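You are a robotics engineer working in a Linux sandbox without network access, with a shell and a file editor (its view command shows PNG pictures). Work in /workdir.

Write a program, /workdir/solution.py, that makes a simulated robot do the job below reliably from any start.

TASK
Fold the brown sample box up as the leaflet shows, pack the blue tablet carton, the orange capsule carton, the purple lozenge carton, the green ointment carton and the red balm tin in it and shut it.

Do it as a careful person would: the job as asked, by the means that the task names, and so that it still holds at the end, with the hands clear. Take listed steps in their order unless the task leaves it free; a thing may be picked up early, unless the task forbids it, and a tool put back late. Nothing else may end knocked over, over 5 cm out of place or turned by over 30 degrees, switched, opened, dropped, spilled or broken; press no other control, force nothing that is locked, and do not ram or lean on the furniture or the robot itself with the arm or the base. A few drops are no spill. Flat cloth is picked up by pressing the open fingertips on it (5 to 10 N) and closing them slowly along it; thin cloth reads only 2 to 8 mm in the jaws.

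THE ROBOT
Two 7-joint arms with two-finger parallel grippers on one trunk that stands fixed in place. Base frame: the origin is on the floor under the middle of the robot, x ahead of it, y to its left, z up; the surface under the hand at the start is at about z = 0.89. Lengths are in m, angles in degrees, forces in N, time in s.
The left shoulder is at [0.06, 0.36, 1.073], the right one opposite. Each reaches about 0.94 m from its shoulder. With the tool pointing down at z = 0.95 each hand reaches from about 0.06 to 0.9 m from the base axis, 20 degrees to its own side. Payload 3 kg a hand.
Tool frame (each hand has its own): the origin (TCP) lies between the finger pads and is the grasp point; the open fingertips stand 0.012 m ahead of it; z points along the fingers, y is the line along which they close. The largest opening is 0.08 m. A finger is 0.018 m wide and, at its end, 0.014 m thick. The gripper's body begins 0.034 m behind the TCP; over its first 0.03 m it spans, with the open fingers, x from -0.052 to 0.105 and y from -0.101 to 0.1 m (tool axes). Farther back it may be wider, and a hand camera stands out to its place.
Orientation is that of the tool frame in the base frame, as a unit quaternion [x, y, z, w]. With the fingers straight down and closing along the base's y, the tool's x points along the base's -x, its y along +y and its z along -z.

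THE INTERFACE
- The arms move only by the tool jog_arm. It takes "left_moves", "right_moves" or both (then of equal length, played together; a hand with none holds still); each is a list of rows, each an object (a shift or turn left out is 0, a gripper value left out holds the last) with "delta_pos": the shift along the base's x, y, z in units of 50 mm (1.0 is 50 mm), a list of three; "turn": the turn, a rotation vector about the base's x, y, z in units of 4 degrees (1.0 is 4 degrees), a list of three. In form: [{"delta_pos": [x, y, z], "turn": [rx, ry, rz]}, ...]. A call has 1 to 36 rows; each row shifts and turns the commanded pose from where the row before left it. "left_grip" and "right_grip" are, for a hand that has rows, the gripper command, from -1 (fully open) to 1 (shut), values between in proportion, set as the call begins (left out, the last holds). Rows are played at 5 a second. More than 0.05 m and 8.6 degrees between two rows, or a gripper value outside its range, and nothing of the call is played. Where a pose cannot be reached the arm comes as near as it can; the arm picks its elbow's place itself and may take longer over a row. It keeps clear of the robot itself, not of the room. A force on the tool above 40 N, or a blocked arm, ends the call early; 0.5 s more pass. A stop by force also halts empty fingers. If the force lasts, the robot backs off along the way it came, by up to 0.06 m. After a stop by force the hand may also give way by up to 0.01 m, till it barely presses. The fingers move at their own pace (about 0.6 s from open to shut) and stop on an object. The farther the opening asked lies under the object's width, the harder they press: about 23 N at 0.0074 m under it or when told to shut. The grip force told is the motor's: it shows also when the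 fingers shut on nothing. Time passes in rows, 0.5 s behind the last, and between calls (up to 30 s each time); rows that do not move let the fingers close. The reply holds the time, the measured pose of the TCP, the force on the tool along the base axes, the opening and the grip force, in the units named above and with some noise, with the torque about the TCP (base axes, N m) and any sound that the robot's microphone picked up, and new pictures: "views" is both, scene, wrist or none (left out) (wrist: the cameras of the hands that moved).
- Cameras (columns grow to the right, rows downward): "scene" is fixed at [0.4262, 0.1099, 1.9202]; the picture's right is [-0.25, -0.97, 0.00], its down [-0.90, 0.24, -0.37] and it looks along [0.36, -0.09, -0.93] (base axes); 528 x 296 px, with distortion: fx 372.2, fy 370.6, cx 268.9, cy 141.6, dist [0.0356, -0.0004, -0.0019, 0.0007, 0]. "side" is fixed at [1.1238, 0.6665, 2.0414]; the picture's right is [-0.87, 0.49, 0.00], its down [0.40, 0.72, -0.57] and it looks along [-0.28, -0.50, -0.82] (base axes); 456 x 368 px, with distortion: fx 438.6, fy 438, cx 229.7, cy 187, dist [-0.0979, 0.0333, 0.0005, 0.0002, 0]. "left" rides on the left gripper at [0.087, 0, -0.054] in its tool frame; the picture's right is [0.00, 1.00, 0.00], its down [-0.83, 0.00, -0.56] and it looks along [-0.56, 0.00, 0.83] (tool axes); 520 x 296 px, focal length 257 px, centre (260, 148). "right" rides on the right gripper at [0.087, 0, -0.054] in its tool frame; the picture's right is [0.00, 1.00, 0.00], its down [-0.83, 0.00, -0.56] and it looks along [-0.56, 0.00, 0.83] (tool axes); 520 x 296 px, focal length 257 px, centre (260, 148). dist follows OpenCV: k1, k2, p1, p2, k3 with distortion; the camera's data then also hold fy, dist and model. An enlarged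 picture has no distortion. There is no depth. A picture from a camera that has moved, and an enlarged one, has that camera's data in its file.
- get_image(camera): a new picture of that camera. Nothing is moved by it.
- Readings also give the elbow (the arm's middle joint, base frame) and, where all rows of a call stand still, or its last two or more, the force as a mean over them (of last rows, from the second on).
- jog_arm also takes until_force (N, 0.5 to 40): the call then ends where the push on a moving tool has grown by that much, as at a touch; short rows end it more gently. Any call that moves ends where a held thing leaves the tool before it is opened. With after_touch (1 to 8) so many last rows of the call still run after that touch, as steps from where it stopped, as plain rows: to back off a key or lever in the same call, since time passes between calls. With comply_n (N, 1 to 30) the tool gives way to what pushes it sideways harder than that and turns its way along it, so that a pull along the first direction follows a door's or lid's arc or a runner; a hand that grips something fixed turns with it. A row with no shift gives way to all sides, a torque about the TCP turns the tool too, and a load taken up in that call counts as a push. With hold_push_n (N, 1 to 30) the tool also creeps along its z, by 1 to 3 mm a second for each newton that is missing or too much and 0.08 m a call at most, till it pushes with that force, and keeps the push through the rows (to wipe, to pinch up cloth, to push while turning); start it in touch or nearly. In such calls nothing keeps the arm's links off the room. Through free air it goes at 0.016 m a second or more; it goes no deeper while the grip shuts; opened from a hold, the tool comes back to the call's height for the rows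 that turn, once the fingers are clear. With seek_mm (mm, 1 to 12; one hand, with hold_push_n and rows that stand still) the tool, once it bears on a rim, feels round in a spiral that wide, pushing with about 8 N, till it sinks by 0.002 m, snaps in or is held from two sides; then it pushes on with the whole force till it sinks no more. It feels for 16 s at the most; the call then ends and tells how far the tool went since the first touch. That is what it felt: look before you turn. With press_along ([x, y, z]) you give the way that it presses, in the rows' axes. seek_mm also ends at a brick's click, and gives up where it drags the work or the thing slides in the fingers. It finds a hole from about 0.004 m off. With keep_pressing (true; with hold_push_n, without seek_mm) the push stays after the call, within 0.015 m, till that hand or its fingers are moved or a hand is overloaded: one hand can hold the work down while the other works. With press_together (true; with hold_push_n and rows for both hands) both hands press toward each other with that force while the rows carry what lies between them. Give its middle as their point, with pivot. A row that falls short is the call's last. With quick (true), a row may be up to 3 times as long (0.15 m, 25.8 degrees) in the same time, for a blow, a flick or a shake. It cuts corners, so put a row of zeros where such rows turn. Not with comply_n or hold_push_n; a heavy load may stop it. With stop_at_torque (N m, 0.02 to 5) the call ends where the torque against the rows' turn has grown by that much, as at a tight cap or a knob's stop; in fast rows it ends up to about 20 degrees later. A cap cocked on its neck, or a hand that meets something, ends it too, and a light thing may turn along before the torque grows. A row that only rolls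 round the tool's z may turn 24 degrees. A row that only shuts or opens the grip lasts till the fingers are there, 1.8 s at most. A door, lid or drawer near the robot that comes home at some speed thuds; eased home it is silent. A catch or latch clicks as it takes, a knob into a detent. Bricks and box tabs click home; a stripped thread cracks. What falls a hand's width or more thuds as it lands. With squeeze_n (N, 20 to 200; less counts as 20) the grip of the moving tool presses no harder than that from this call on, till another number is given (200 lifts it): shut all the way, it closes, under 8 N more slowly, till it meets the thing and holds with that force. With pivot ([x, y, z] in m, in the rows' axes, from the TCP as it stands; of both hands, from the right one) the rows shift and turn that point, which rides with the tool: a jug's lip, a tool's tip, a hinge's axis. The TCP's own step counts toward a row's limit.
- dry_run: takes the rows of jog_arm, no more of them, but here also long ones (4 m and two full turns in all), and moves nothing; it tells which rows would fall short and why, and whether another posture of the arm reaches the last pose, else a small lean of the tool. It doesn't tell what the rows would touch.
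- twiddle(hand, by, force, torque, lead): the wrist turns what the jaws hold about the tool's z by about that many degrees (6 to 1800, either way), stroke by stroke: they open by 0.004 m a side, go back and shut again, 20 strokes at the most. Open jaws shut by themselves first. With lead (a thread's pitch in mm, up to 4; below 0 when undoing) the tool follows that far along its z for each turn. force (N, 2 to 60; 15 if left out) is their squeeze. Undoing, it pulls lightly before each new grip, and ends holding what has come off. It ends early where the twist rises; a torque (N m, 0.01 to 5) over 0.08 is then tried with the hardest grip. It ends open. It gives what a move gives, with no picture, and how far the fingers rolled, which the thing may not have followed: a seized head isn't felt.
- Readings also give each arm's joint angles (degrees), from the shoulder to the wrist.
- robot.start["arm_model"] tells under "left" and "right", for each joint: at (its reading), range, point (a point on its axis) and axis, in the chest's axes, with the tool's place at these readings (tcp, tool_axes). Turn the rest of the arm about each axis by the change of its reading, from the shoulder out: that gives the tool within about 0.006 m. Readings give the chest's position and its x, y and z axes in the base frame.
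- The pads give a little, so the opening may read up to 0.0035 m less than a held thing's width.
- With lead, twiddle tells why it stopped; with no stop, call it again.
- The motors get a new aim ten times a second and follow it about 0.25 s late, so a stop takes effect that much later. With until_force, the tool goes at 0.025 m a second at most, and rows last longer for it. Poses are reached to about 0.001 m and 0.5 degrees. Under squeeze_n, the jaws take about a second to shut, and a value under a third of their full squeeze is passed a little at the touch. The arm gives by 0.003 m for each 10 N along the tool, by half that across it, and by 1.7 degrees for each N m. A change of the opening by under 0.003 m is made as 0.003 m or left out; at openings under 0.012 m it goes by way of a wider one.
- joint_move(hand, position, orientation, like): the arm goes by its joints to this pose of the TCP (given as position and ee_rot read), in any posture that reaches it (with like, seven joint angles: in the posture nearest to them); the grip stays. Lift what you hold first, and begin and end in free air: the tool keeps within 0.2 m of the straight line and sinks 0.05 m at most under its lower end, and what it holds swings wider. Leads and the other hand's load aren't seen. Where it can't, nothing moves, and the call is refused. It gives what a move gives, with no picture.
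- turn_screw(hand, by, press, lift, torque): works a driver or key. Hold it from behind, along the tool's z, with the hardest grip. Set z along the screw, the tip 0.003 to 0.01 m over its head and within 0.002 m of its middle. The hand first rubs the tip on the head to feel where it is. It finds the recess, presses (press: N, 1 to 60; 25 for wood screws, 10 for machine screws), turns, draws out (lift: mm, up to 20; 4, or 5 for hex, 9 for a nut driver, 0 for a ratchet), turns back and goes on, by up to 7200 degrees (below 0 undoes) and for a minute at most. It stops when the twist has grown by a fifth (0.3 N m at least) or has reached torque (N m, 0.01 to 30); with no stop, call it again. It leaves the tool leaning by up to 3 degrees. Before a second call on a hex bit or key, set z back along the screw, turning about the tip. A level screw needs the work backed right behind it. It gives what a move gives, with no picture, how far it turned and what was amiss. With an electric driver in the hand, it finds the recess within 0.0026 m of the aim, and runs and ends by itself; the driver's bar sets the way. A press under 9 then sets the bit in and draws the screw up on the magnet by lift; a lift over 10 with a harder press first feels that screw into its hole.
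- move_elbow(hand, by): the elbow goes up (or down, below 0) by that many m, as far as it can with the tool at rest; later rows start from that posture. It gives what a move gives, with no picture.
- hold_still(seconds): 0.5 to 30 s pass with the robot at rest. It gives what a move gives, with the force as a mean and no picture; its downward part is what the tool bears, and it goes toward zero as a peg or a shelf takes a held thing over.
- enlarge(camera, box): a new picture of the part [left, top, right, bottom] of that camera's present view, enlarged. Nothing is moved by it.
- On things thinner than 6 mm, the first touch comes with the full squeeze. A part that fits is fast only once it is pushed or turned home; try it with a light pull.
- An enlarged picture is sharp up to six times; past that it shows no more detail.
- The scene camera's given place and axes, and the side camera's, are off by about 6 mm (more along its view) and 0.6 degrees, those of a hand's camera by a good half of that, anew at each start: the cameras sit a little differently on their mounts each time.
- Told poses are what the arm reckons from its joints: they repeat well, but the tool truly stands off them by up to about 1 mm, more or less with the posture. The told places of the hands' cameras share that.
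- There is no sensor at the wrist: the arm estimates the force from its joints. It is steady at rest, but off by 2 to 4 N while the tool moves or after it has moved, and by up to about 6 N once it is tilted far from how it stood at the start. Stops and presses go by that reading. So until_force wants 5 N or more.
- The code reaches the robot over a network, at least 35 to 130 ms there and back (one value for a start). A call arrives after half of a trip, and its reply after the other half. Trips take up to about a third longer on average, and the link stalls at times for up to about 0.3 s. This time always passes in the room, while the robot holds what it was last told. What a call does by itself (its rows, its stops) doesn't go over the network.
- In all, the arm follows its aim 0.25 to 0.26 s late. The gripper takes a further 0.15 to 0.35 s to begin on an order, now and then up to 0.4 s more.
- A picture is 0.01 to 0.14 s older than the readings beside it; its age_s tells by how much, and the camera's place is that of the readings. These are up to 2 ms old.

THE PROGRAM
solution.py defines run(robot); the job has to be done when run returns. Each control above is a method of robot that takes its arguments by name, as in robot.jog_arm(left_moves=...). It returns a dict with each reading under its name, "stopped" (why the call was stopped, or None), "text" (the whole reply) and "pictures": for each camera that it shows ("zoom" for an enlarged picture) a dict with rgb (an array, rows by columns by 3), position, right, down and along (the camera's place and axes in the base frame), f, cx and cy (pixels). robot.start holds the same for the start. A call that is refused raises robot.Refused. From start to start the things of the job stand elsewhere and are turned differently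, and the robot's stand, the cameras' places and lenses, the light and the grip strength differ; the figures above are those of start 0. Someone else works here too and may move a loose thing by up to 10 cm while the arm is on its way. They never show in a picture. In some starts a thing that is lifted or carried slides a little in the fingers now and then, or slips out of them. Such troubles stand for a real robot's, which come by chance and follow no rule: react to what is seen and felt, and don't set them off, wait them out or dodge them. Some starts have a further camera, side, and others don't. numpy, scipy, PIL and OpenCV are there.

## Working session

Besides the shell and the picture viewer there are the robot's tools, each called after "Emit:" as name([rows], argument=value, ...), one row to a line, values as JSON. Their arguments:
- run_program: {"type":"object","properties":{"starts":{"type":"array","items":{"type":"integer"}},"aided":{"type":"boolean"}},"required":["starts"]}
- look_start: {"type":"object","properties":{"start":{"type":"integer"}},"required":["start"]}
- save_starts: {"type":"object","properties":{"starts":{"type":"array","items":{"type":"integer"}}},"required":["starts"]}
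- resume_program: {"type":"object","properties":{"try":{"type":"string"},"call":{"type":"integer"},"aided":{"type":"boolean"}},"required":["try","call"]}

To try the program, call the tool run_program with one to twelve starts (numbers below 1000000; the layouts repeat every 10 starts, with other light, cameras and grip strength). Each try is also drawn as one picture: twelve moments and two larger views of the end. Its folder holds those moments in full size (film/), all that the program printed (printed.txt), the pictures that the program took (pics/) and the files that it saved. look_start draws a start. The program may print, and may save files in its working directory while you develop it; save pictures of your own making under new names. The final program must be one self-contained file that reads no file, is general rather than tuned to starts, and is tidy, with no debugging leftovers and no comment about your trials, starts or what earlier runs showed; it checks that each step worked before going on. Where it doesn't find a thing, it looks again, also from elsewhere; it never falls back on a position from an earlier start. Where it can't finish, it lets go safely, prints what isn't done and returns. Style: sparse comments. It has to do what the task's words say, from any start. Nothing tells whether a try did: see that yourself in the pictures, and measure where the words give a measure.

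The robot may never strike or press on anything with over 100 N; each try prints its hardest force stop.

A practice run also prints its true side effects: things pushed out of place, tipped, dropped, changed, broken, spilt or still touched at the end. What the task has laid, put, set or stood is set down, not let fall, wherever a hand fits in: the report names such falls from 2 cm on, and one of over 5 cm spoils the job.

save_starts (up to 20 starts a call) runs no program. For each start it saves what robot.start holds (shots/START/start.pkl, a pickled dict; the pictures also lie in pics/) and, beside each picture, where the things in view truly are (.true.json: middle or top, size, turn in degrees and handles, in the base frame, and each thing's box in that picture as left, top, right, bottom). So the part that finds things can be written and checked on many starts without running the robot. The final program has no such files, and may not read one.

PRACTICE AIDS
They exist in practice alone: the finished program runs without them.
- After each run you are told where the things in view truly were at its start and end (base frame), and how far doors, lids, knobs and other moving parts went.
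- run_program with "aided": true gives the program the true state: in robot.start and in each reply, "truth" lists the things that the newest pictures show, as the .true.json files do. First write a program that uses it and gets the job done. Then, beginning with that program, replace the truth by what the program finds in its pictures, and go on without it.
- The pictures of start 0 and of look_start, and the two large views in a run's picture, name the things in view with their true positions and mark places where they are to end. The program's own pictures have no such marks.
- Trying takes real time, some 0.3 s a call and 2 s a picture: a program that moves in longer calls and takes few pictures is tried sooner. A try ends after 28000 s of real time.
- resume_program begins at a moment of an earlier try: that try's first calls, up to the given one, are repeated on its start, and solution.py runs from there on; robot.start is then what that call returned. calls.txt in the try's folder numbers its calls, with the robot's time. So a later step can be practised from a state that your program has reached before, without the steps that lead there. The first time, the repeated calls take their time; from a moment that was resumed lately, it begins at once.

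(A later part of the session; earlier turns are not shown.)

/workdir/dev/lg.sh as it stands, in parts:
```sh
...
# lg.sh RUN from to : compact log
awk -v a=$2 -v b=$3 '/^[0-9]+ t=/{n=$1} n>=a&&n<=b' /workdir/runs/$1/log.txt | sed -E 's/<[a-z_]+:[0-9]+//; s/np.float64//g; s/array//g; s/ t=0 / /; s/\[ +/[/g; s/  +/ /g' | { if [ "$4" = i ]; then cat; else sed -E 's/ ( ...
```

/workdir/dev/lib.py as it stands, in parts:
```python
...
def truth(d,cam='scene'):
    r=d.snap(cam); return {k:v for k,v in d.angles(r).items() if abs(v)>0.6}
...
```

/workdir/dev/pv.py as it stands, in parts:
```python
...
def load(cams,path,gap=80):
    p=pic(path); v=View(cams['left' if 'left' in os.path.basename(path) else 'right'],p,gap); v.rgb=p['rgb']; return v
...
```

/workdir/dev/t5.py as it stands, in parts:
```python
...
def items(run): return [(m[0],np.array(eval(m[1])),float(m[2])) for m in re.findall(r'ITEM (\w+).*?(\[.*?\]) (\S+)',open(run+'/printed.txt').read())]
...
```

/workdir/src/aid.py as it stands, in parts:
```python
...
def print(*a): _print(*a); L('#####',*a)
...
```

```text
truly, at the start (base frame, m): brown sample box middle [0.654, -0.016, 0.891], turned 1.0 degrees; blue tablet carton middle [0.626, -0.308, 0.903], turned -94.0 degrees; brown sample box inside top [0.654, -0.014, 0.893], turned 1.0 degrees; orange capsule carton middle [0.701, -0.313, 0.903], turned -94.0 degrees; purple lozenge carton middle [0.971, 0.202, 0.903], turned 170.0 degrees; green ointment carton middle [0.957, 0.119, 0.904], turned 170.0 degrees; red balm tin middle [0.776, -0.318, 0.903], turned -94.0 degrees; brown sample box left lid wing middle [0.539, 0.175, 0.891], turned to 0.0 degrees (shut 90.0, open 0.0); brown sample box lid middle [0.649, 0.174, 0.891], turned to -0.0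 degrees (shut 90.0, open 0.0); brown sample box left back ear middle [0.532, 0.078, 0.891], turned to 0.0 degrees (shut 90.0, open 0.0); brown sample box back wall middle [0.651, 0.082, 0.891], turned to -0.0 degrees (shut 90.0, open 0.0); brown sample box lid flap middle [0.647, 0.262, 0.891], turned to 0.0 degrees (shut 90.0, open 0.0); brown sample box right lid wing middle [0.759, 0.18, 0.891], turned to 0.0 degrees (shut 90.0, open 0.0); brown sample box left side middle [0.534, -0.019, 0.891], turned to 0.0 degrees (shut 90.0, open 0.0); brown sample box right back ear middle [0.771, 0.084, 0.891], turned to 0.0 degrees (shut 90.0, open 0.0); brown sample box left front ear middle [0.536, -0.119, 0.891], turned to -0.0 degrees (shut 90.0, open 0.0)
truly, at the end (base frame, m): brown sample box middle [0.619, 0.037, 0.891], turned 0.0 degrees; blue tablet carton middle [0.556, 0.067, 0.902], turned -90.0 degrees; brown sample box inside top [0.619, 0.038, 0.893], turned 0.0 degrees; purple lozenge carton middle [0.639, 0.069, 0.902], turned -90.0 degrees; green ointment carton middle [0.597, 0.044, 0.903], turned -89.0 degrees; red balm tin middle [0.656, 0.003, 0.902], turned -103.0 degrees; brown sample box wall top middle [0.619, -0.034, 0.939], turned to 88.9 degrees (shut 90.0, open 0.0); brown sample box front wall middle [0.619, -0.038, 0.915], turned to 89.4 degrees (shut 90.0, open 0.0); brown sample box lid flap middle [0.619, -0.026, 0.92], turned to 87.1 degrees (shut 90.0, open 0.0); brown sample box inner wall middle [0.619, -0.03, 0.916], turned to 90.2 degrees (shut 90.0, open 0.0); brown sample box left front ear middle [0.551, -0.034, 0.915], turned to 89.6 degrees (shut 90.0, open 0.0); brown sample box lid middle [0.619, 0.044, 0.939], turned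 to 92.5 degrees (shut 90.0, open 0.0); steel sample tray middle [0.701, -0.313, 0.896], turned -94.0 degrees; brown sample box right lid wing middle [0.711, 0.041, 0.921], turned to 88.8 degrees (shut 90.0, open 0.0); brown sample box left lid wing middle [0.527, 0.041, 0.921], turned to 90.0 degrees (shut 90.0, open 0.0); brown sample box right side middle [0.716, 0.037, 0.915], turned to 89.2 degrees (shut 90.0, open 0.0)
truly, parts that move: brown sample box left lid wing turns from 90 (shut) to 0 (open) degrees: 0 at the start, 0 to 152.9 on the way, 90 at the end; brown sample box lid turns from 90 (shut) to 0 (open) degrees: -0 at the start, -0.1 to 92.5 on the way, 92.5 at the end; brown sample box left back ear turns from 90 (shut) to 0 (open) degrees: 0 at the start, -7.6 to 142.4 on the way, 89.4 at the end; brown sample box back wall turns from 90 (shut) to 0 (open) degrees: -0 at the start, -1.1 to 90.5 on the way, 87.3 at the end; brown sample box lid flap turns from 90 (shut) to 0 (open) degrees: 0 at the start, 0 to 121.1 on the way, 87.1 at the end; brown sample box right lid wing turns from 90 (shut) to 0 (open) degrees: 0 at the start, 0 to 150.5 on the way, 88.8 at the end; brown sample box left side turns from 90 (shut) to 0 (open) degrees: 0 at the start, 0 to 139.7 on the way, 89.3 at the end; brown sample box right back ear turns from 90 (shut) to 0 (open) degrees: 0 at the start, -6 to 144.2 on the way, 89.4 at the end
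Trying again: the orange capsule carton is not between the fingers
Trying again: stopped in row 13 (right hand): the held thing left the tool; the commanded pose is now the measured one
The box is folded, packed and shut.

start 59: the program ran to its end; ended at 1119 s after 831 calls; force stops 0; side effects: none; picture: runs/052_start59/film.png
truly, at the start (base frame, m): brown sample box middle [0.676, 0.005, 0.891], turned 7.0 degrees; blue tablet carton middle [0.674, -0.301, 0.903], turned -89.0 degrees; brown sample box inside top [0.676, 0.007, 0.893], turned 7.0 degrees; orange capsule carton middle [0.749, -0.3, 0.903], turned -89.0 degrees; purple lozenge carton middle [0.95, 0.219, 0.903], turned -179.0 degrees; green ointment carton middle [0.951, 0.134, 0.904], turned -179.0 degrees; red balm tin middle [0.824, -0.299, 0.903], turned -89.0 degrees; brown sample box left lid wing middle [0.544, 0.184, 0.891], turned to 0.0 degrees (shut 90.0, open 0.0); brown sample box left front ear middle [0.569, -0.108, 0.891], turned to -0.0 degrees (shut 90.0, open 0.0); brown sample box lid flap middle [0.643, 0.282, 0.891], turned to 0.0 degrees (shut 90.0, open 0.0); brown sample box lid middle [0.654, 0.194, 0.891], turned to -0.0 degrees (shut 90.0, open 0.0); brown sample box left back ear middle [0.546, 0.087, 0.891], turned to 0.0 degrees (shut 90.0, open 0.0); brown sample box back wall middle [0.665, 0.102, 0.891], turned to -0.0 degrees (shut 90.0, open 0.0); brown sample box inner wall middle [0.694, -0.145, 0.891], turned to -0.0 degrees (shut 90.0, open 0.0); brown sample box wall top middle [0.691, -0.118, 0.891], turned to -0.0 degrees (shut 90.0, open 0.0); brown sample box left side middle [0.557, -0.009, 0.891], turned to 0.0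 degrees (shut 90.0, open 0.0)
truly, at the end (base frame, m): brown sample box middle [0.62, 0.039, 0.891], turned -1.0 degrees; blue tablet carton middle [0.557, 0.07, 0.902], turned -91.0 degrees; brown sample box inside top [0.62, 0.04, 0.893], turned -1.0 degrees; orange capsule carton middle [0.683, 0.068, 0.902], turned -91.0 degrees; purple lozenge carton middle [0.64, 0.071, 0.902], turned -91.0 degrees; green ointment carton middle [0.597, 0.046, 0.903], turned -90.0 degrees; red balm tin middle [0.657, 0.003, 0.902], turned -84.0 degrees; brown sample box wall top middle [0.619, -0.032, 0.939], turned to 87.7 degrees (shut 90.0, open 0.0); brown sample box front wall middle [0.619, -0.036, 0.915], turned to 89.4 degrees (shut 90.0, open 0.0); brown sample box lid flap middle [0.619, -0.024, 0.92], turned to 87.1 degrees (shut 90.0, open 0.0); brown sample box inner wall middle [0.619, -0.029, 0.916], turned to 91.4 degrees (shut 90.0, open 0.0); brown sample box left front ear middle [0.551, -0.032, 0.915], turned to 89.6 degrees (shut 90.0, open 0.0); brown sample box right front ear middle [0.686, -0.033, 0.915], turned to 89.6 degrees (shut 90.0, open 0.0); brown sample box lid middle [0.62, 0.046, 0.939], turned to 92.5 degrees (shut 90.0, open 0.0); brown sample box left lid wing middle [0.528, 0.044, 0.921], turned to 91.5 degrees (shut 90.0, open 0.0); brown sample box right lid wing middle [0.711, 0.042, 0.921], turned to 91.3 degrees (shut 90.0, open 0.0)
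truly, parts that move: brown sample box left lid wing turns from 90 (shut) to 0 (open) degrees: 0 at the start, 0 to 155.3 on the way, 91.5 at the end; brown sample box left front ear turns from 90 (shut) to 0 (open) degrees: -0 at the start, -10 to 143.3 on the way, 89.6 at the end; brown sample box lid flap turns from 90 (shut) to 0 (open) degrees: 0 at the start, 0 to 116.7 on the way, 87.1 at the end; brown sample box lid turns from 90 (shut) to 0 (open) degrees: -0 at the start, -0.2 to 92.5 on the way, 92.5 at the end; brown sample box left back ear turns from 90 (shut) to 0 (open) degrees: 0 at the start, -10.3 to 143.9 on the way, 89.4 at the end; brown sample box back wall turns from 90 (shut) to 0 (open) degrees: -0 at the start, -0.4 to 90.5 on the way, 87.3 at the end; brown sample box inner wall turns from 90 (shut) to 0 (open) degrees: -0 at the start, -0 to 108.6 on the way, 91.4 at the end; brown sample box wall top turns from 90 (shut) to 0 (open) degrees: -0 at the start, -0.4 to 98.3 on the way, 87.7 at the end
Trying again: FORCED abort of the lock
Trying again: stopped in row 5 (left hand): the held thing left the tool; the commanded pose is now the measured one
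The box is folded, packed and shut.
```

```bash
cd /workdir; cp -r src dev/src_052; grep -n -E "#####|SIGHT|   !" runs/052_start52/log.txt | tail -50 | cut -c1-220
```

```text
9:   SIGHT blue False False False []
12:   SIGHT blue True (array([ 0.603, -0.329]), -80, 4.0) ('true at', array([ 0.3, -1.5]), 0) [0.67, 0.98, 0.81, 0.98, 0.17, 0.98, 0.81, 0.98]
13:   SIGHT orange True (array([ 0.677, -0.317]), -80, 4.0) ('true at', array([ 0.3, -1. ]), 0) [0.15, 0.11, 0.03, 0.04, 0.25, 0.96, 0.36, 0.96, 0.06, 0.16, 0.13, 0.1, 0.15, 0.29, 0.28, 0.11, 0.11, 0.38, 0.21, 0.44]
14:   SIGHT red True (array([ 0.75 , -0.303]), -90, 4.0) ('true at', array([ 1.5, -0.3]), 10) [0.92, 0.77]
15:   SIGHT purple False False False []
18:   SIGHT purple True (array([0.91 , 0.276]), 14, 4.0) ('true at', array([0.7, 1.2]), 0) [0.53, 0.89, 0.65, 0.83, 0.47, 0.93, 0.69, 0.92]
19:   SIGHT green True (array([0.931, 0.193]), 14, 4.0) ('true at', array([0.6, 0.8]), 0) [0.33, 0.99, 0.26, 0.98, 0.45, 0.98, 0.39, 0.86]
22:   SIGHT purple True (array([0.911, 0.276]), 14, 4.0) ('true at', array([-0.7,  1.6]), 0) [0.04, 1.03, 0.83, 1.1, 0.38, 0.67, 0.47, 0.74, 0.58, 0.85, 0.83, 1.1]
28:   ! stopped in row 7 (left hand): the held thing left the tool; the commanded pose is now the measured one
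29:##### Trying again: stopped in row 7 (left hand): the held thing left the tool; the commanded pose is now the measured one
35:   SIGHT purple True (array([0.869, 0.325]), 6, 2) ('true at', array([0.3, 1.8]), 0) [0.08, 1.02, 0.01, 0.92, 0.06, 0.94, -0.01, 0.92]
37:   ! left hand out of reach, approached as far as the arm can: row 3 (row 3: the arm is stretched; short by 0.022 m and 3.0 degrees)
39:   SIGHT purple True (array([0.869, 0.326]), 6, 2) ('true at', array([0.2, 1. ]), 0) [0.07, 1.03, -0.0, 0.92, 0.05, 0.93, 0.34, 0.83]
50:   SIGHT green True (array([0.934, 0.187]), 14, 4.0) ('true at', array([-0.6,  0.7]), 0) [0.85, 1.09, 0.85, 1.09, 0.85, 1.09, 0.85, 1.09, 0.58, 0.85, 0.58, 0.85]
230:   ! heard: click, click
380:   SIGHT blue False False False []
383:   SIGHT blue True (array([ 0.603, -0.328]), -80, 4.0) ('true at', array([ 1.8, -1.2]), 0) [0.01, 0.98, 0.63, 0.91, -0.01, 0.85, 0.03, 0.89]
397:   SIGHT blue True (array([0.578, 0.059]), -90, 3) ('true at', array([ 2.5, -0.6]), 0) [0.03, 0.85, 0.62, 0.92, 0.46, 0.74, 0.8, 1.1]
410:   SIGHT blue True (array([0.558, 0.067]), -90, 3) ('true at', array([-0.6, -0.9]), 0) [0.61, 0.88, 0.66, 0.87, 0.49, 0.74, 0.73, 0.94]
411:   SIGHT orange False False False [0.08, 0.16, 0.25, 0.26, 0.15, 0.3, 0.35, 0.35, 0.18, 0.19, 0.15, 0.14]
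414:   SIGHT orange True (array([ 0.676, -0.315]), -80, 4.0) ('true at', array([ 1.9, -0.8]), 0) [0.07, 0.87, 0.68, 0.95, 0.15, -0.0, 0.01, 0.19, -0.04, 0.87, 0.68, 0.95, 0.06, 0.85, 0.07, 1.02]
428:   SIGHT orange True (array([0.66 , 0.057]), -90, 3) ('true at', array([ 2.3, -0.5]), 0) [-0.06, -0.0, -0.2, 0.01, 0.0, 0.1, -0.1, -0.19, 0.09, 0.97, 0.5, 0.88]
441:   SIGHT orange True (array([0.683, 0.069]), -90, 3) ('true at', array([-0.4, -1. ]), 0) [0.4, 0.2, 0.35, 0.35, 0.27, 0.35, 0.3, 0.45, -0.01, -0.02, -0.04, 0.06, 0.58, 0.9, 0.69, 0.85]
442:   SIGHT purple False False False []
446:   SIGHT purple True (array([0.743, 0.518]), -6, 0) ('true at', array([-1.5,  1.1]), 0) [0.99, 0.13, 0.9, 0.22, 0.86, 0.05, 0.92, 0.02]
452:   ! stopped in row 8 (left hand): the held thing left the tool; the commanded pose is now the measured one
453:##### Trying again: stopped in row 8 (left hand): the held thing left the tool; the commanded pose is now the measured one
462:   SIGHT purple False False False []
466:   SIGHT purple True (array([0.765, 0.466]), -4, 2) ('true at', array([-2.5,  0.5]), 0) [0.95, 0.08, 0.94, 0.66, 0.88, 0.04, 0.94, 0.67]
469:   SIGHT purple True (array([0.765, 0.466]), -4, 2) ('true at', array([-2.3,  0.6]), 0) [0.87, 0.09, 0.92, 0.52, 0.84, 0.02, 0.89, 0.0]
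472:##### Trying again: the purple lozenge carton is not between the fingers
482:   SIGHT purple False False False []
486:   SIGHT purple True (array([0.765, 0.466]), -4, 2) ('true at', array([-2.3,  0.6]), 0) [0.86, 0.1, 0.92, 0.63, 0.85, 0.03, 0.89, 0.65]
489:##### Trying again: the purple lozenge carton is not between the fingers
499:   SIGHT purple False False False []
502:##### Stopped: the purple lozenge carton is not in the box. Not done: packing, shutting the lid.
```

View /workdir/runs/052_start55/film.png

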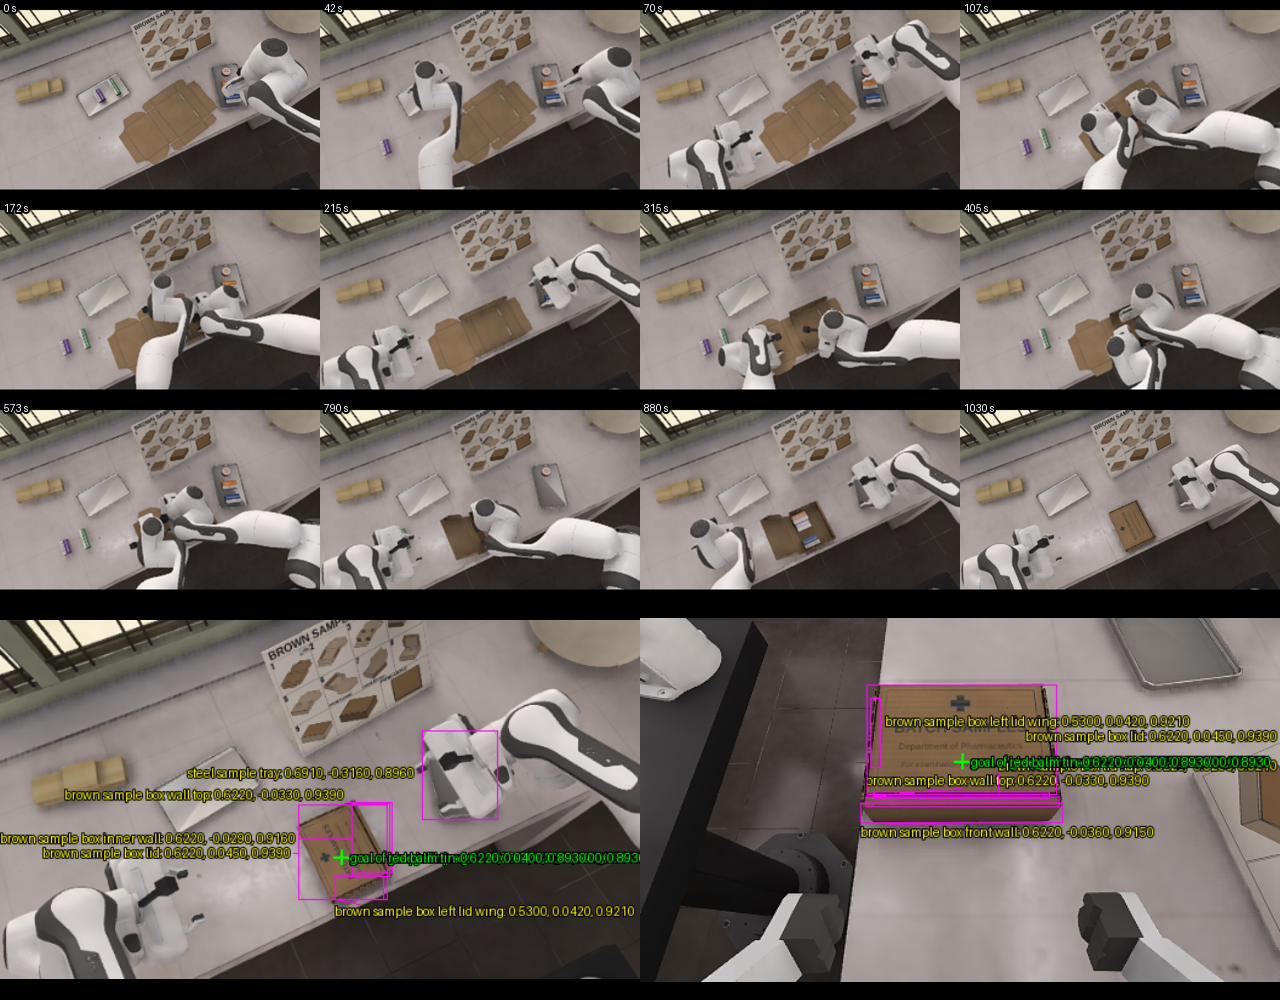

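```bash
cd /workdir; for s in 50 51 52 53 54 55 56 57 58 59; do echo "== $s"; grep -E "#####|   !" runs/052_start$s/log.txt | cut -c1-170 | sort | uniq -c | sort -rn | head -12; done
```

```text
== 50
      1 ##### Trying again: stopped in row 1 (left hand): the force on the tool passed its limit at 40 N (the readings are from after the stop); the commanded pose is now the mea
      1 ##### The box is folded, packed and shut.
      1    ! stopped in row 1 (left hand): the force on the tool passed its limit at 40 N (the readings are from after the stop); the commanded pose is now the measured one
      1    ! heard: click, click
== 51
      1 ##### The box is folded, packed and shut.
      1    ! heard: click, click
== 52
      2 ##### Trying again: the purple lozenge carton is not between the fingers
      1 ##### Trying again: stopped in row 8 (left hand): the held thing left the tool; the commanded pose is now the measured one
      1 ##### Trying again: stopped in row 7 (left hand): the held thing left the tool; the commanded pose is now the measured one
      1 ##### Stopped: the purple lozenge carton is not in the box. Not done: packing, shutting the lid.
      1    ! stopped in row 8 (left hand): the held thing left the tool; the commanded pose is now the measured one
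      1    ! stopped in row 7 (left hand): the held thing left the tool; the commanded pose is now the measured one
      1    ! left hand out of reach, approached as far as the arm can: row 3 (row 3: the arm is stretched; short by 0.022 m and 3.0 degrees)
      1    ! heard: click, click
== 53
      1 ##### Trying again: FORCED abort of the lock
      1 ##### The box is folded, packed and shut.
      1    ! heard: click, click
== 54
      1 ##### Trying again: stopped in row 5 (left hand): the held thing left the tool; the commanded pose is now the measured one
      1 ##### Trying again: stopped in row 19 (right hand): the held thing left the tool; the commanded pose is now the measured one
      1 ##### The box is folded, packed and shut.
      1    ! stopped in row 5 (left hand): the held thing left the tool; the commanded pose is now the measured one
      1    ! stopped in row 19 (right hand): the held thing left the tool; the commanded pose is now the measured one
      1    ! left hand out of reach, approached as far as the arm can: row 5 (row 5: the arm is stretched; short by 0.003 m and 4.0 degrees)
      1    ! heard: click, click
== 55
      1 ##### The box is folded, packed and shut.
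      1    ! left hand out of reach, approached as far as the arm can: row 12 (row 12: the arm is stretched; short by 0.013 m and 0.0 degrees)
      1    ! heard: click, click
== 56
      1 ##### The box is folded, packed and shut.
      1    ! heard: click, click
== 57
      1 ##### Trying again: FORCED abort of the lock
      1 ##### The box is folded, packed and shut.
      1    ! heard: click, click
== 58
      1 ##### Trying again: the orange capsule carton is not between the fingers
      1 ##### Trying again: stopped in row 13 (right hand): the held thing left the tool; the commanded pose is now the measured one
      1 ##### The box is folded, packed and shut.
      1    ! stopped in row 13 (right hand): the held thing left the tool; the commanded pose is now the measured one
      1    ! heard: click, click
== 59
      1 ##### Trying again: stopped in row 5 (left hand): the held thing left the tool; the commanded pose is now the measured one
      1 ##### Trying again: FORCED abort of the lock
      1 ##### The box is folded, packed and shut.
      1    ! stopped in row 5 (left hand): the held thing left the tool; the commanded pose is now the measured one
      1    ! heard: click, click
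```

```bash
cd /workdir; for s in 50 51 52 53 54 55 56 57 58 59; do echo "== $s"; grep -E " M[0-9]+" runs/052_start$s/log.txt | sed -E 's/^([0-9]+) t=[0-9]+ ([a-z_]+:[0-9]+)(<[a-z_]+:[0-9]+)?.*( M[0-9+]+ M[0-9+]+)$/\2\3\4/' | sort | uniq -c | awk '{m=$3; gsub("M","",m); n=$4; gsub("M","",n); if ((m!="+" && m<=12) || (n!="+" && n<=12)) print}' ; done
```

```text
== 50
== 51
      1 fold_panel:817<crease:826 M12 M12
      1 fold_panel:820<crease:826 M12 M12
      1 let_go:735<fold_panel:823 M12 M16
== 52
== 53
== 54
== 55
== 56
== 57
      1 back_off:670<fold_front_wall:963 M12 M16
      2 lock_tabs:940<_l:1338 M16 M12
== 58
== 59
      1 back_off:668<fold_front_wall:963 M12 M12
      1 back_off:670<fold_front_wall:963 M12 M12
      1 lock_tabs:945<_l:1338 M12 M12
```

```bash
cd /workdir; grep -n -B8 -A6 "force on the tool passed" runs/052_start50/log.txt | cut -c1-260 | head -40; echo; for s in 52 54 58 59; do echo "=== $s"; grep -B5 -A16 "^   ! stopped.*left the tool" runs/052_start$s/log.txt | sed -E 's/np.float64//g; s/array//g; s/\[ +/[/g; s/  +/ /g; s/ (n|f)(s|fe|be|w)=[0-9]+//g; s/ (front|top|inner|back|lid|flap)=-?[0-9]+//g' | cut -c1-230; done
```

```text
285-424 t=548 press:715<hold:731 | R [ 25.1 140.6  12.6] F[-1  0 -1] o69.9 g0 M+ M+
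286-427 t=549 press:717<hold:731 | R [ 24.7 140.2   6.7] F[-3 -1 17] o70.2 g1 M+ M+
287-430 t=550 press:719<hold:731 | R [ 24.8 140.2   6.6] F[-1  0 21] o70.2 g1 M+ M+
288-433 t=551 hold:732<fold_panel:799 | L [-96.  222.6  31.5] F[-1  0  0] o80.1 g0 M+ M+
289-436 t=552 press:715<fold_panel:800 | L [-96.1 223.1   7.9] F[-1 -1  0] o80.1 g0 M+ M+
290-439 t=554 press:717<fold_panel:800 | L [-96.5 223.1   0.7] F[-4  1 16] o79.6 g0 M+ M+
291-442 t=554 press:719<fold_panel:800 | L [-96.2 223.1   0.2] F[-5  2 22] o79.1 g0 M+ M+
292-445 t=556 fold_panel:801<crease:826 | L [-92.4 223.5   0.7] F[1 0 2] o67.0 g1 M+ M+
293:   ! stopped in row 1 (left hand): the force on the tool passed its limit at 40 N (the readings are from after the stop); the commanded pose is now the measured one
294:##### Trying again: stopped in row 1 (left hand): the force on the tool passed its limit at 40 N (the readings are from after the stop); the commanded pose is now the measured one
295-448 t=558 back_off:668<crease:826 | L [-93.3 223.    1.7] F[0 1 1] o77.2 g0 M+ M+
296-451 t=560 back_off:670<crease:826 | L [-97.  224.   86.8] F[-1  0  0] o77.2 g0 M+ M+
297-454 t=562 back_off:668<crease:826 | R [ 26.  140.    7.9] F[-1  0  0] o79.7 g0 M+ M+
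298-457 t=565 back_off:670<crease:826 | R [ 25.9 110.2  86.9] F[-1  1 -3] o79.7 g0 M+ M+
299-460 t=572 look:603<crease:826 | L [  1.2 310.8 224.3] F[-3 -1 -2] o80.1 g0 | R [  -1.3 -187.6  223.3] F[-2  4 -2] o79.7 g0
300-461 t=0 look:603<crease:826 PIC left nfe=90 ffe=90 front=89 top=89 inner=90 flap=55 BOX [ 2.1 -0.9] -1 blu[  32 -258   13]-91 ora[ 107 -259   13]-91 pur[114 601   9]179 gre[115 511  10]179 red[ 182 -261   13]-91

=== 52
13 t=27 take:1116<bring_near:1147 | L [248.9 243.2 40.1] F[0 -2 3] o54.0 g0
14 t=29 take:1117<bring_near:1147 | L [255. 242.6 16. ] F[2 -1 2] o54.0 g0
15 t=31 take:1118<bring_near:1147 | L [255.2 242.7 16.5] F[2 -1 1] o37.2 g24
16 t=32 take:1120<bring_near:1147 | L [251.5 243.2 41. ] F[2 0 1] o37.2 g24
17 t=34 carry:1127<bring_near:1148 | L [211.8 340.5 39.1] F[0 -1 1] o27.2 g0
 ! stopped in row 7 (left hand): the held thing left the tool; the commanded pose is now the measured one
##### Trying again: stopped in row 7 (left hand): the held thing left the tool; the commanded pose is now the measured one
18 t=35 back_off:668<lay_out:1160 | L [212.1 340.4 40.9] F[0 0 0] o37.6 g0
19 t=38 back_off:670<lay_out:1160 | L [193.8 341.4 123.5] F[3 0 0] o37.6 g0
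20 t=39 back_off:668<lay_out:1160 | R [-157.8 -273.6 225.3] F[1 2 -1] o80.0 g0
21 t=41 hover:1100<lay_out:1160 | L [230.1 339.3 79.4] F[1 0 0] o53.6 g0
22 t=0 hover:1101<lay_out:1160 PIC left BOX [-1. 0.4] 0 blu[-150 -285 13]-80 ora[-75 -288 13]-80 pur[247 303 13]-174 gre[280 160 14]-166 red[0 -291 13]-80
 SIGHT purple True (([0.869, 0.325]), 6, 2) ('true at', ([0.3, 1.8]), 0) [0.08, 1.02, 0.01, 0.92, 0.06, 0.94, -0.01, 0.92]
23 t=43 hover:1100<lay_out:1160 | L [235.7 320.1 98.5] F[0 0 0] o53.6 g0
 ! left hand out of reach, approached as far as the arm can: row 3 (row 3: the arm is stretched; short by 0.022 m and 3.0 degrees)
24 t=0 hover:1101<lay_out:1160 PIC left BOX [-1. 0.4] 0 blu[-150 -285 13]-80 ora[-75 -288 13]-80 pur[247 303 13]-174 gre[280 160 14]-166 red[0 -291 13]-80
 SIGHT purple True (([0.869, 0.326]), 6, 2) ('true at', ([0.2, 1. ]), 0) [0.07, 1.03, -0.0, 0.92, 0.05, 0.93, 0.34, 0.83]
25 t=46 take:1116<bring_near:1147 | L [224.2 304.6 34.6] F[0 0 1] o53.6 g0
26 t=47 take:1117<bring_near:1147 | L [225.1 304.7 12.1] F[2 1 7] o53.6 g0
27 t=48 take:1118<bring_near:1147 | L [225.4 305.7 12.2] F[0 1 5] o38.9 g24
28 t=50 take:1120<bring_near:1147 | L [224.1 304.8 34.8] F[1 0 0] o38.9 g24
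29 t=54 carry:1127<bring_near:1148 | L [138.3 523.2 12.6] F[1 2 0] o38.9 g24
--
627 t=850 take:1116<put_in:1166 | L [102.4 480.9 30.7] F[1 2 2] o52.9 g0
628 t=852 take:1117<put_in:1166 | L [102.3 481.1 5.2] F[0 1 3] o52.9 g0
629 t=854 take:1118<put_in:1166 | L [102.1 480.7 5.7] F[1 1 1] o37.5 g24
630 t=855 take:1120<put_in:1166 | L [102. 480.3 30.2] F[1 0 0] o37.5 g24
631 t=857 carry:1127<put_in:1173 | L [131.7 400.5 64.3] F[-1 1 0] o0.0 g19
 ! stopped in row 8 (left hand): the held thing left the tool; the commanded pose is now the measured one
##### Trying again: stopped in row 8 (left hand): the held thing left the tool; the commanded pose is now the measured one
632 t=860 back_off:670<pack:1232 | L [131.7 400.4 149.8] F[1 -1 2] o0.0 g19
633 t=861 back_off:668<pack:1232 | R [-1.5 -189.3 226.8] F[2 -1 -2] o80.0 g0
634 t=869 look:603<pack:1232 | L [26.1 330.8 222.8] F[2 -1 3] o80.0 g0 | R [-0.1 -188.4 223.6] F[2 -2 0] o80.0 g0
635 t=871 look:603<pack:1232 | L [-1. 313.1 224.9] F[4 1 3] o80.0 g0 | R [-0. -188.4 223.6] F[2 -2 -1] o80.0 g0
636 t=0 look:603<pack:1232 PIC left BOX [-0.7 -0.7] -0 blu[-62 28 12]-90 ora[62 29 12]-90 pur[144 427 9]176 gre[120 389 10]-180 red[130 -345 13]-80
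637 t=0 look:603<pack:1232 PIC right BOX [-0.7 -0.7] -0 blu[-62 28 12]-90 ora[62 29 12]-90 pur[144 427 9]176 gre[120 389 10]-180 red[130 -345 13]-80
 settle 0.99
LOOK [0.6197 0.0398] -0.1 true at (([-0.7, -0.8]), (0.1))
 SIGHT purple False False False []
638 t=880 hover:1100<stow:1210 | L [123.6 383.8 216.4] F[-1 0 2] o54.0 g0
639 t=883 hover:1100<stow:1210 | L [152.2 401. 81.3] F[1 1 0] o54.0 g0
640 t=0 hover:1101<stow:1210 PIC left BOX [-0.7 -0.8] 0 blu[-62 28 12]-90 ora[62 29 12]-90 pur[143 427 9]176 gre[119 389 10]-180 red[131 -345 13]-80
 SIGHT purple True (([0.765, 0.466]), -4, 2) ('true at', ([-2.5, 0.5]), 0) [0.95, 0.08, 0.94, 0.66, 0.88, 0.04, 0.94, 0.67]
641 t=886 hover:1100<stow:1210 | L [145.8 426.2 79.6] F[0 1 2] o54.0 g0
642 t=0 hover:1101<stow:1210 PIC left BOX [-0.7 -0.8] 0 blu[-62 28 12]-90 ora[62 29 12]-90 pur[143 427 9]176 gre[119 389 10]-180 red[131 -345 13]-80
=== 54
589 t=785 take:1116<put_in:1166 | R [63.7 -379.3 38.5] F[0 0 2] o57.8 g0
590 t=787 take:1117<put_in:1166 | R [64.4 -379.5 13.5] F[-2 -1 1] o57.8 g0
591 t=789 take:1118<put_in:1166 | R [64.5 -379.5 13.3] F[-2 -1 1] o40.7 g22
592 t=790 take:1120<put_in:1166 | R [64. -379.5 38.2] F[-1 -1 0] o40.7 g22
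593 t=794 carry:1127<put_in:1173 | R [42.9 -79.1 67.4] F[0 -2 0] o14.1 g0
 ! stopped in row 19 (right hand): the held thing left the tool; the commanded pose is now the measured one
##### Trying again: stopped in row 19 (right hand): the held thing left the tool; the commanded pose is now the measured one
594 t=796 back_off:668<pack:1232 | L [0.5 311.6 225.5] F[-1 2 -1] o79.4 g0
595 t=798 back_off:670<pack:1232 | R [42.9 -79.9 152.5] F[-2 -2 0] o0.0 g6
596 t=806 look:603<pack:1232 | L [-0.4 311.8 223.6] F[-1 2 0] o79.4 g0 | R [1.5 -189.4 223.7] F[0 1 2] o79.4 g0
597 t=0 look:603<pack:1232 PIC left BOX [0.1 0.9] -1 blu[-62 29 12]-89 ora[46 -115 9]-88 pur[127 478 9]179 gre[126 388 10]179 red[141 -376 13]-86
598 t=0 look:603<pack:1232 PIC right BOX [0.1 0.9] -1 blu[-62 29 12]-89 ora[46 -115 9]-88 pur[127 478 9]179 gre[126 388 10]179 red[141 -376 13]-86
 settle 0.91
LOOK [0.6193 0.0392] 0.7 true at (([-0.3, 0.8]), (-0.7))
 SIGHT orange False False False [0.09, 0.16, 0.21, 0.15, 0.06, 0.03, 0.15, 0.3]
599 t=816 hover:1100<stow:1210 | R [42.3 -79.1 78.8] F[0 -1 2] o57.8 g0
600 t=0 hover:1101<stow:1210 PIC right BOX [-0.3 0.8] -1 blu[-62 29 12]-89 ora[45 -115 9]-88 pur[127 478 9]179 gre[126 388 10]179 red[140 -376 13]-86
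 SIGHT orange True (([0.664, -0.075]), -88, 2) ('true at', ([0.2, 1.8]), 0) [-0.2, -0.2, -0.2, -0.2, -0.17, -0.18, -0.17, -0.18, -0.17, -0.2, -0.17, -0.2, -0.2, -0.2, -0.2, -0.2, 0.1, -0.16, 0.1, -0.16, 0.49, 0.95, 0.74, 0.98]
601 t=819 hover:1100<stow:1210 | R [44.1 -114.3 79.9] F[0 0 0] o57.8 g0
602 t=0 hover:1101<stow:1210 PIC right BOX [-0.3 0.8] -1 blu[-62 29 12]-89 ora[45 -115 9]-88 pur[127 478 9]179 gre[126 388 10]179 red[140 -376 13]-86
 SIGHT orange True (([0.664, -0.076]), -88, 2) ('true at', ([-1.1, 1.6]), 0) [-0.0, 0.2, -0.02, -0.01, 0.0, 0.02, 0.04, -0.05, -0.0, 0.81, 0.68, 0.93]
603 t=821 take:1116<put_in:1166 | R [43.6 -116.2 35.1] F[-1 -1 2] o57.8 g0
--
631 t=881 take:1120<put_in:1166 | L [103.5 481.5 29.9] F[0 0 0] o37.6 g22
632 t=885 carry:1127<put_in:1173 | L [169.3 300.3 64.3] F[-1 1 0] o37.6 g23
633 t=888 carry:1127<put_in:1173 | L [168.9 71.2 64.1] F[0 1 0] o37.6 g22
634 t=891 carry:1127<put_in:1173 | L [152.4 -3.4 64.2] F[-1 1 1] o37.6 g22
635 t=893 carry:1127<put_in:1173 | L [114.6 -7.4 64.5] F[0 1 2] o3.0 g0
 ! stopped in row 5 (left hand): the held thing left the tool; the commanded pose is now the measured one
##### Trying again: stopped in row 5 (left hand): the held thing left the tool; the commanded pose is now the measured one
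636 t=894 back_off:668<pack:1232 | L [114.4 -7.4 66.7] F[1 1 1] o12.9 g0
637 t=897 back_off:670<pack:1232 | L [114.1 -7. 152.1] F[0 0 0] o12.9 g0
638 t=898 back_off:668<pack:1232 | R [1.8 -188.5 226.8] F[0 0 1] o79.4 g0
639 t=906 look:603<pack:1232 | L [18.3 263.4 223. ] F[-1 3 1] o79.8 g0 | R [0.1 -187.6 223.6] F[1 1 2] o79.4 g0
640 t=908 look:603<pack:1232 | L [1.4 311.3 224.7] F[-1 3 1] o79.8 g0 | R [0.1 -187.5 223.6] F[1 1 2] o79.4 g0
641 t=0 look:603<pack:1232 PIC left BOX [0.5 0.9] -0 blu[-61 28 12]-89 ora[65 29 12]-89 pur[158 -1 9]-170 gre[125 389 10]179 red[142 -375 13]-86
642 t=0 look:603<pack:1232 PIC right BOX [0.5 0.9] -0 blu[-61 28 12]-89 ora[65 29 12]-89 pur[158 -1 9]-170 gre[125 389 10]179 red[142 -375 13]-86
 settle 0.96
LOOK [0.6187 0.039 ] 0.5 true at (([0.3, 1. ]), (-0.5))
 SIGHT purple False False False [0.56, 0.82, 0.82, 0.96, 0.45, 0.67, 0.82, 0.96]
643 t=919 hover:1100<stow:1210 | L [135. 1. 81.2] F[-1 2 0] o54.0 g0
644 t=0 hover:1101<stow:1210 PIC left BOX [0.3 1. ] -0 blu[-61 29 12]-89 ora[65 29 12]-89 pur[158 -1 9]-170 gre[125 389 10]179 red[142 -375 13]-86
 SIGHT purple True (([0.773, 0.042]), 10, 2) ('true at', ([3. , -3.8]), 0) [0.32, 0.98, 0.69, 0.98, 0.32, 1.0, 0.51, 1.0, 0.27, 1.0, 0.71, 1.0, -0.02, 0.98, 0.1, 0.98, 0.0, 1.0, 0.12, 1.0, -0.03, 1.0, 0.12, 1.0]
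645 t=923 hover:1100<stow:1210 | L [133.5 1.8 214.5] F[-1 0 0] o54.0 g0
 ! left hand out of reach, approached as far as the arm can: row 5 (row 5: the arm is stretched; short by 0.003 m and 4.0 degrees)
=== 58
687 t=951 take:1116<put_in:1166 | R [158.7 -354.9 38.6] F[-1 0 0] o62.6 g0
688 t=953 take:1117<put_in:1166 | R [158.5 -354.8 13.2] F[0 -1 -1] o62.6 g0
689 t=954 take:1118<put_in:1166 | R [158.5 -354.8 13.2] F[0 -1 -1] o45.9 g22
690 t=956 take:1120<put_in:1166 | R [158.5 -354.8 38. ] F[0 0 -2] o45.9 g22
691 t=958 carry:1127<put_in:1173 | R [85.7 -162.8 68.2] F[0 0 -2] o35.9 g0
 ! stopped in row 13 (right hand): the held thing left the tool; the commanded pose is now the measured one
##### Trying again: stopped in row 13 (right hand): the held thing left the tool; the commanded pose is now the measured one
692 t=960 back_off:668<pack:1232 | L [-1.5 311.5 224.1] F[0 0 0] o79.9 g0
693 t=962 back_off:670<pack:1232 | R [85.6 -162.4 153.3] F[-2 0 -1] o0.0 g17
694 t=970 look:603<pack:1232 | L [0. 311.8 224. ] F[0 -1 0] o79.9 g0 | R [-1. -187.5 223.5] F[-2 0 -1] o79.9 g0
695 t=0 look:603<pack:1232 PIC left BOX [-0.3 -0.8] 0 blu[-63 29 12]-90 ora[63 29 12]-90 pur[20 31 12]-90 gre[-22 6 13]-90 red[97 -193 9]-104
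696 t=0 look:603<pack:1232 PIC right BOX [-0.3 -0.8] 0 blu[-63 29 12]-90 ora[63 29 12]-90 pur[20 31 12]-90 gre[-22 6 13]-90 red[97 -193 9]-104
 settle 0.84
 settle 0.84
LOOK [0.6192 0.0396] -0.1 true at (([-0.2, -0.6]), (0.1))
 SIGHT red False False False [0.95]
697 t=980 hover:1100<stow:1210 | R [85.9 -162.8 80. ] F[-1 0 0] o62.9 g0
698 t=0 hover:1101<stow:1210 PIC right BOX [-0.2 -0.6] 0 blu[-63 29 12]-90 ora[63 30 12]-90 pur[20 31 12]-90 gre[-22 6 13]-90 red[97 -193 9]-104
 SIGHT red True (([0.716, -0.154]), -90, 2) ('true at', ([0.3, -0.5]), -14) [1.5, 1.27, 1.26]
699 t=981 hover:1100<stow:1210 | R [97.8 -193.3 79.7] F[0 0 -1] o62.9 g0
700 t=0 hover:1101<stow:1210 PIC right BOX [-0.2 -0.6] 0 blu[-63 29 12]-90 ora[63 30 12]-90 pur[20 31 12]-90 gre[-22 6 13]-90 red[97 -193 9]-104
 SIGHT red True (([0.717, -0.154]), -90, 2) ('true at', ([0.3, -0.9]), -14) [1.28, 1.28, 1.28, 1.06]
=== 59
667 t=872 take:1116<put_in:1166 | L [96.7 481.1 30.5] F[2 -2 0] o53.0 g0
668 t=873 take:1117<put_in:1166 | L [96.5 481. 5.2] F[2 -3 0] o53.0 g0
669 t=875 take:1118<put_in:1166 | L [96.5 481. 5.3] F[2 -3 0] o37.6 g22
670 t=876 take:1120<put_in:1166 | L [96.5 480.4 30.3] F[1 -3 -2] o37.6 g21
671 t=878 carry:1127<put_in:1173 | L [109.4 449.5 64.5] F[1 -3 -1] o12.5 g0
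 ! stopped in row 5 (left hand): the held thing left the tool; the commanded pose is now the measured one
##### Trying again: stopped in row 5 (left hand): the held thing left the tool; the commanded pose is now the measured one
672 t=879 back_off:668<pack:1232 | L [109.5 449.3 66.6] F[1 -4 -1] o22.6 g0
673 t=882 back_off:670<pack:1232 | L [109.1 449.3 151.5] F[1 -2 -2] o22.6 g0
674 t=883 back_off:668<pack:1232 | R [1.7 -190. 226.5] F[1 0 -3] o80.0 g0
675 t=891 look:603<pack:1232 | L [21.4 342. 221. ] F[2 -2 0] o80.0 g0 | R [0.1 -188. 223.9] F[0 1 -4] o80.0 g0
676 t=893 look:603<pack:1232 | L [-1.3 314.1 224.7] F[2 -1 -1] o80.0 g0 | R [0.1 -188. 223.9] F[1 0 -2] o80.0 g0
677 t=0 look:603<pack:1232 PIC left BOX [0.4 -1.3] 0 blu[-62 30 12]-90 ora[63 29 12]-90 pur[120 478 9]180 gre[119 390 10]-180 red[208 -339 13]-89
678 t=0 look:603<pack:1232 PIC right BOX [0.4 -1.3] 0 blu[-62 30 12]-90 ora[63 29 12]-90 pur[120 478 9]180 gre[119 390 10]-180 red[208 -339 13]-89
 settle 0.95
LOOK [0.6188 0.0411] -0.3 true at (([0.2, -1.1]), (0.3))
 SIGHT purple False False False []
679 t=903 hover:1100<stow:1210 | L [106.8 424.4 215.5] F[2 -1 1] o53.0 g0
680 t=906 hover:1100<stow:1210 | L [131.3 449.5 80.7] F[0 -1 0] o53.0 g0
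681 t=0 hover:1101<stow:1210 PIC left BOX [0.2 -1.1] 0 blu[-62 31 12]-90 ora[63 29 12]-90 pur[121 478 9]180 gre[119 390 10]-180 red[207 -339 13]-89
 SIGHT purple True (([0.745, 0.52 ]), 0, 2) ('true at', ([-2.6, -2.3]), 0) [0.93, 0.03, 0.94, 0.65, 0.03, 0.85, 0.66, 0.95]
682 t=909 hover:1100<stow:1210 | L [123. 479.8 79.8] F[1 -1 -1] o53.0 g0
```

```bash
cd /workdir; python3 - <<'E'
import pickle
A=pickle.load(open('runs/052_start52/truth.pkl','rb'))
for n,c,T in A:
    if n in (22,640):
        for k,v in T.items():
            if 'carton' in k or 'tin' in k or 'tray' in k or k=='brown sample box': print(n,c,v)
E
for s in 50 51 52 53 54 55 56 57 58 59; do echo "== $s"; grep -E "confirm:[0-9]+<put_in" runs/052_start$s/log.txt | grep -oE "(blu|ora|pur|gre|red)\[[^]]*(5[0-9]|6[0-9]|7[0-9])\]-?[0-9]+(T[0-9.]+)?" | tr '\n' ' '; echo; done; ls runs/052_start52/pics | head -5; ls runs/052_start52/pics | wc -l
```

```text
22 left {'name': 'brown sample box', 'centre': [0.689, -0.02, 0.891], 'size': [0.193, 0.148, 0.003], 'yaw': 12.0, 'tilt': 0, 'foot_top_z': [0.89, 0.893]}
22 left {'name': 'blue tablet carton', 'centre': [0.602, -0.33, 0.903], 'size': [0.072, 0.042, 0.019], 'yaw': -80.0, 'tilt': 0, 'foot_top_z': [0.894, 0.913]}
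22 left {'name': 'orange capsule carton', 'centre': [0.676, -0.317, 0.903], 'size': [0.072, 0.042, 0.019], 'yaw': -80.0, 'tilt': 0, 'foot_top_z': [0.894, 0.913]}
22 left {'name': 'purple lozenge carton', 'centre': [0.869, 0.327, 0.903], 'size': [0.066, 0.038, 0.018], 'yaw': -174.0, 'tilt': 0, 'foot_top_z': [0.894, 0.912]}
22 left {'name': 'green ointment carton', 'centre': [0.931, 0.194, 0.904], 'size': [0.095, 0.027, 0.02], 'yaw': -166.0, 'tilt': 0, 'foot_top_z': [0.894, 0.914]}
22 left {'name': 'red balm tin', 'centre': [0.75, -0.305, 0.903], 'size': [0.047, 0.047, 0.019], 'yaw': -80.0, 'tilt': 0, 'foot_top_z': [0.894, 0.913]}
22 left {'name': 'steel sample tray', 'centre': [0.676, -0.317, 0.896], 'size': [0.14, 0.24, 0.012], 'yaw': -80.0, 'tilt': 0, 'foot_top_z': [0.89, 0.902]}
640 left {'name': 'brown sample box', 'centre': [0.619, 0.039, 0.891], 'size': [0.193, 0.148, 0.003], 'yaw': 0.0, 'tilt': 0, 'foot_top_z': [0.89, 0.893]}
640 left {'name': 'blue tablet carton', 'centre': [0.558, 0.068, 0.902], 'size': [0.072, 0.042, 0.019], 'yaw': -90.0, 'tilt': 0, 'foot_top_z': [0.893, 0.912]}
640 left {'name': 'orange capsule carton', 'centre': [0.682, 0.069, 0.902], 'size': [0.072, 0.042, 0.019], 'yaw': -90.0, 'tilt': 0, 'foot_top_z': [0.893, 0.912]}
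640 left {'name': 'purple lozenge carton', 'centre': [0.763, 0.467, 0.899], 'size': [0.066, 0.038, 0.018], 'yaw': 176.0, 'tilt': 0, 'foot_top_z': [0.89, 0.908]}
640 left {'name': 'green ointment carton', 'centre': [0.739, 0.429, 0.9], 'size': [0.095, 0.027, 0.02], 'yaw': -180.0, 'tilt': 0, 'foot_top_z': [0.89, 0.91]}
640 left {'name': 'red balm tin', 'centre': [0.75, -0.305, 0.903], 'size': [0.047, 0.047, 0.019], 'yaw': -80.0, 'tilt': 0, 'foot_top_z': [0.894, 0.913]}
640 left {'name': 'steel sample tray', 'centre': [0.676, -0.317, 0.896], 'size': [0.14, 0.24, 0.012], 'yaw': -80.0, 'tilt': 0, 'foot_top_z': [0.89, 0.902]}
== 50
blu[-36  19  69]-90 ora[36 17 69]-90 pur[ 7  2 68]-91 gre[-18   9  69]-91 red[ 37 -37  68]-91 
== 51
blu[-36  16  69]-90 ora[36 19 68]-90 pur[ 5 -1 68]-91 gre[-20   8  69]-91 red[ 37 -36  68]2 
== 52
blu[-37  16  68]-90 ora[35 15 68]-90 
== 53
blu[-36  18  68]-90 ora[36 18 68]-90 pur[ 6  2 68]-90 gre[-20   8  69]-90 red[ 39 -36  69]-105 
== 54
blu[-37  19  68]-89 ora[36 19 66]-89 pur[ 7  4 66]-91 gre[-19   7  69]-90 red[ 39 -36  69]-86 
== 55
blu[-36  19  68]-90 ora[36 19 68]-90 pur[ 7  0 68]-91T1 gre[-20   8  70]-90T1 red[ 36 -36  68]-108 
== 56
blu[-35  18  69]-90 ora[35 19 68]-90 pur[ 5  2 68]-91 gre[-19  10  69]-91T1 red[ 37 -36  68]-109 
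== 57
blu[-37  18  68]-90 ora[35 16 69]-90 pur[ 7  1 68]-90 gre[-21   8  69]-90 red[ 37 -37  68]-79 
== 58
blu[-36  17  69]-90 ora[37 15 70]-90 pur[ 5  0 69]-90 gre[-21   6  68]-90T2 red[ 38 -36  66]-103 
== 59
blu[-37  17  68]-90 ora[36 17 69]-90 pur[ 6 -1 66]-91 gre[-20   7  69]-90 red[ 38 -38  68]-84 
000_left.json
000_left.png
000_right.json
000_right.png
000_scene.json
158
```

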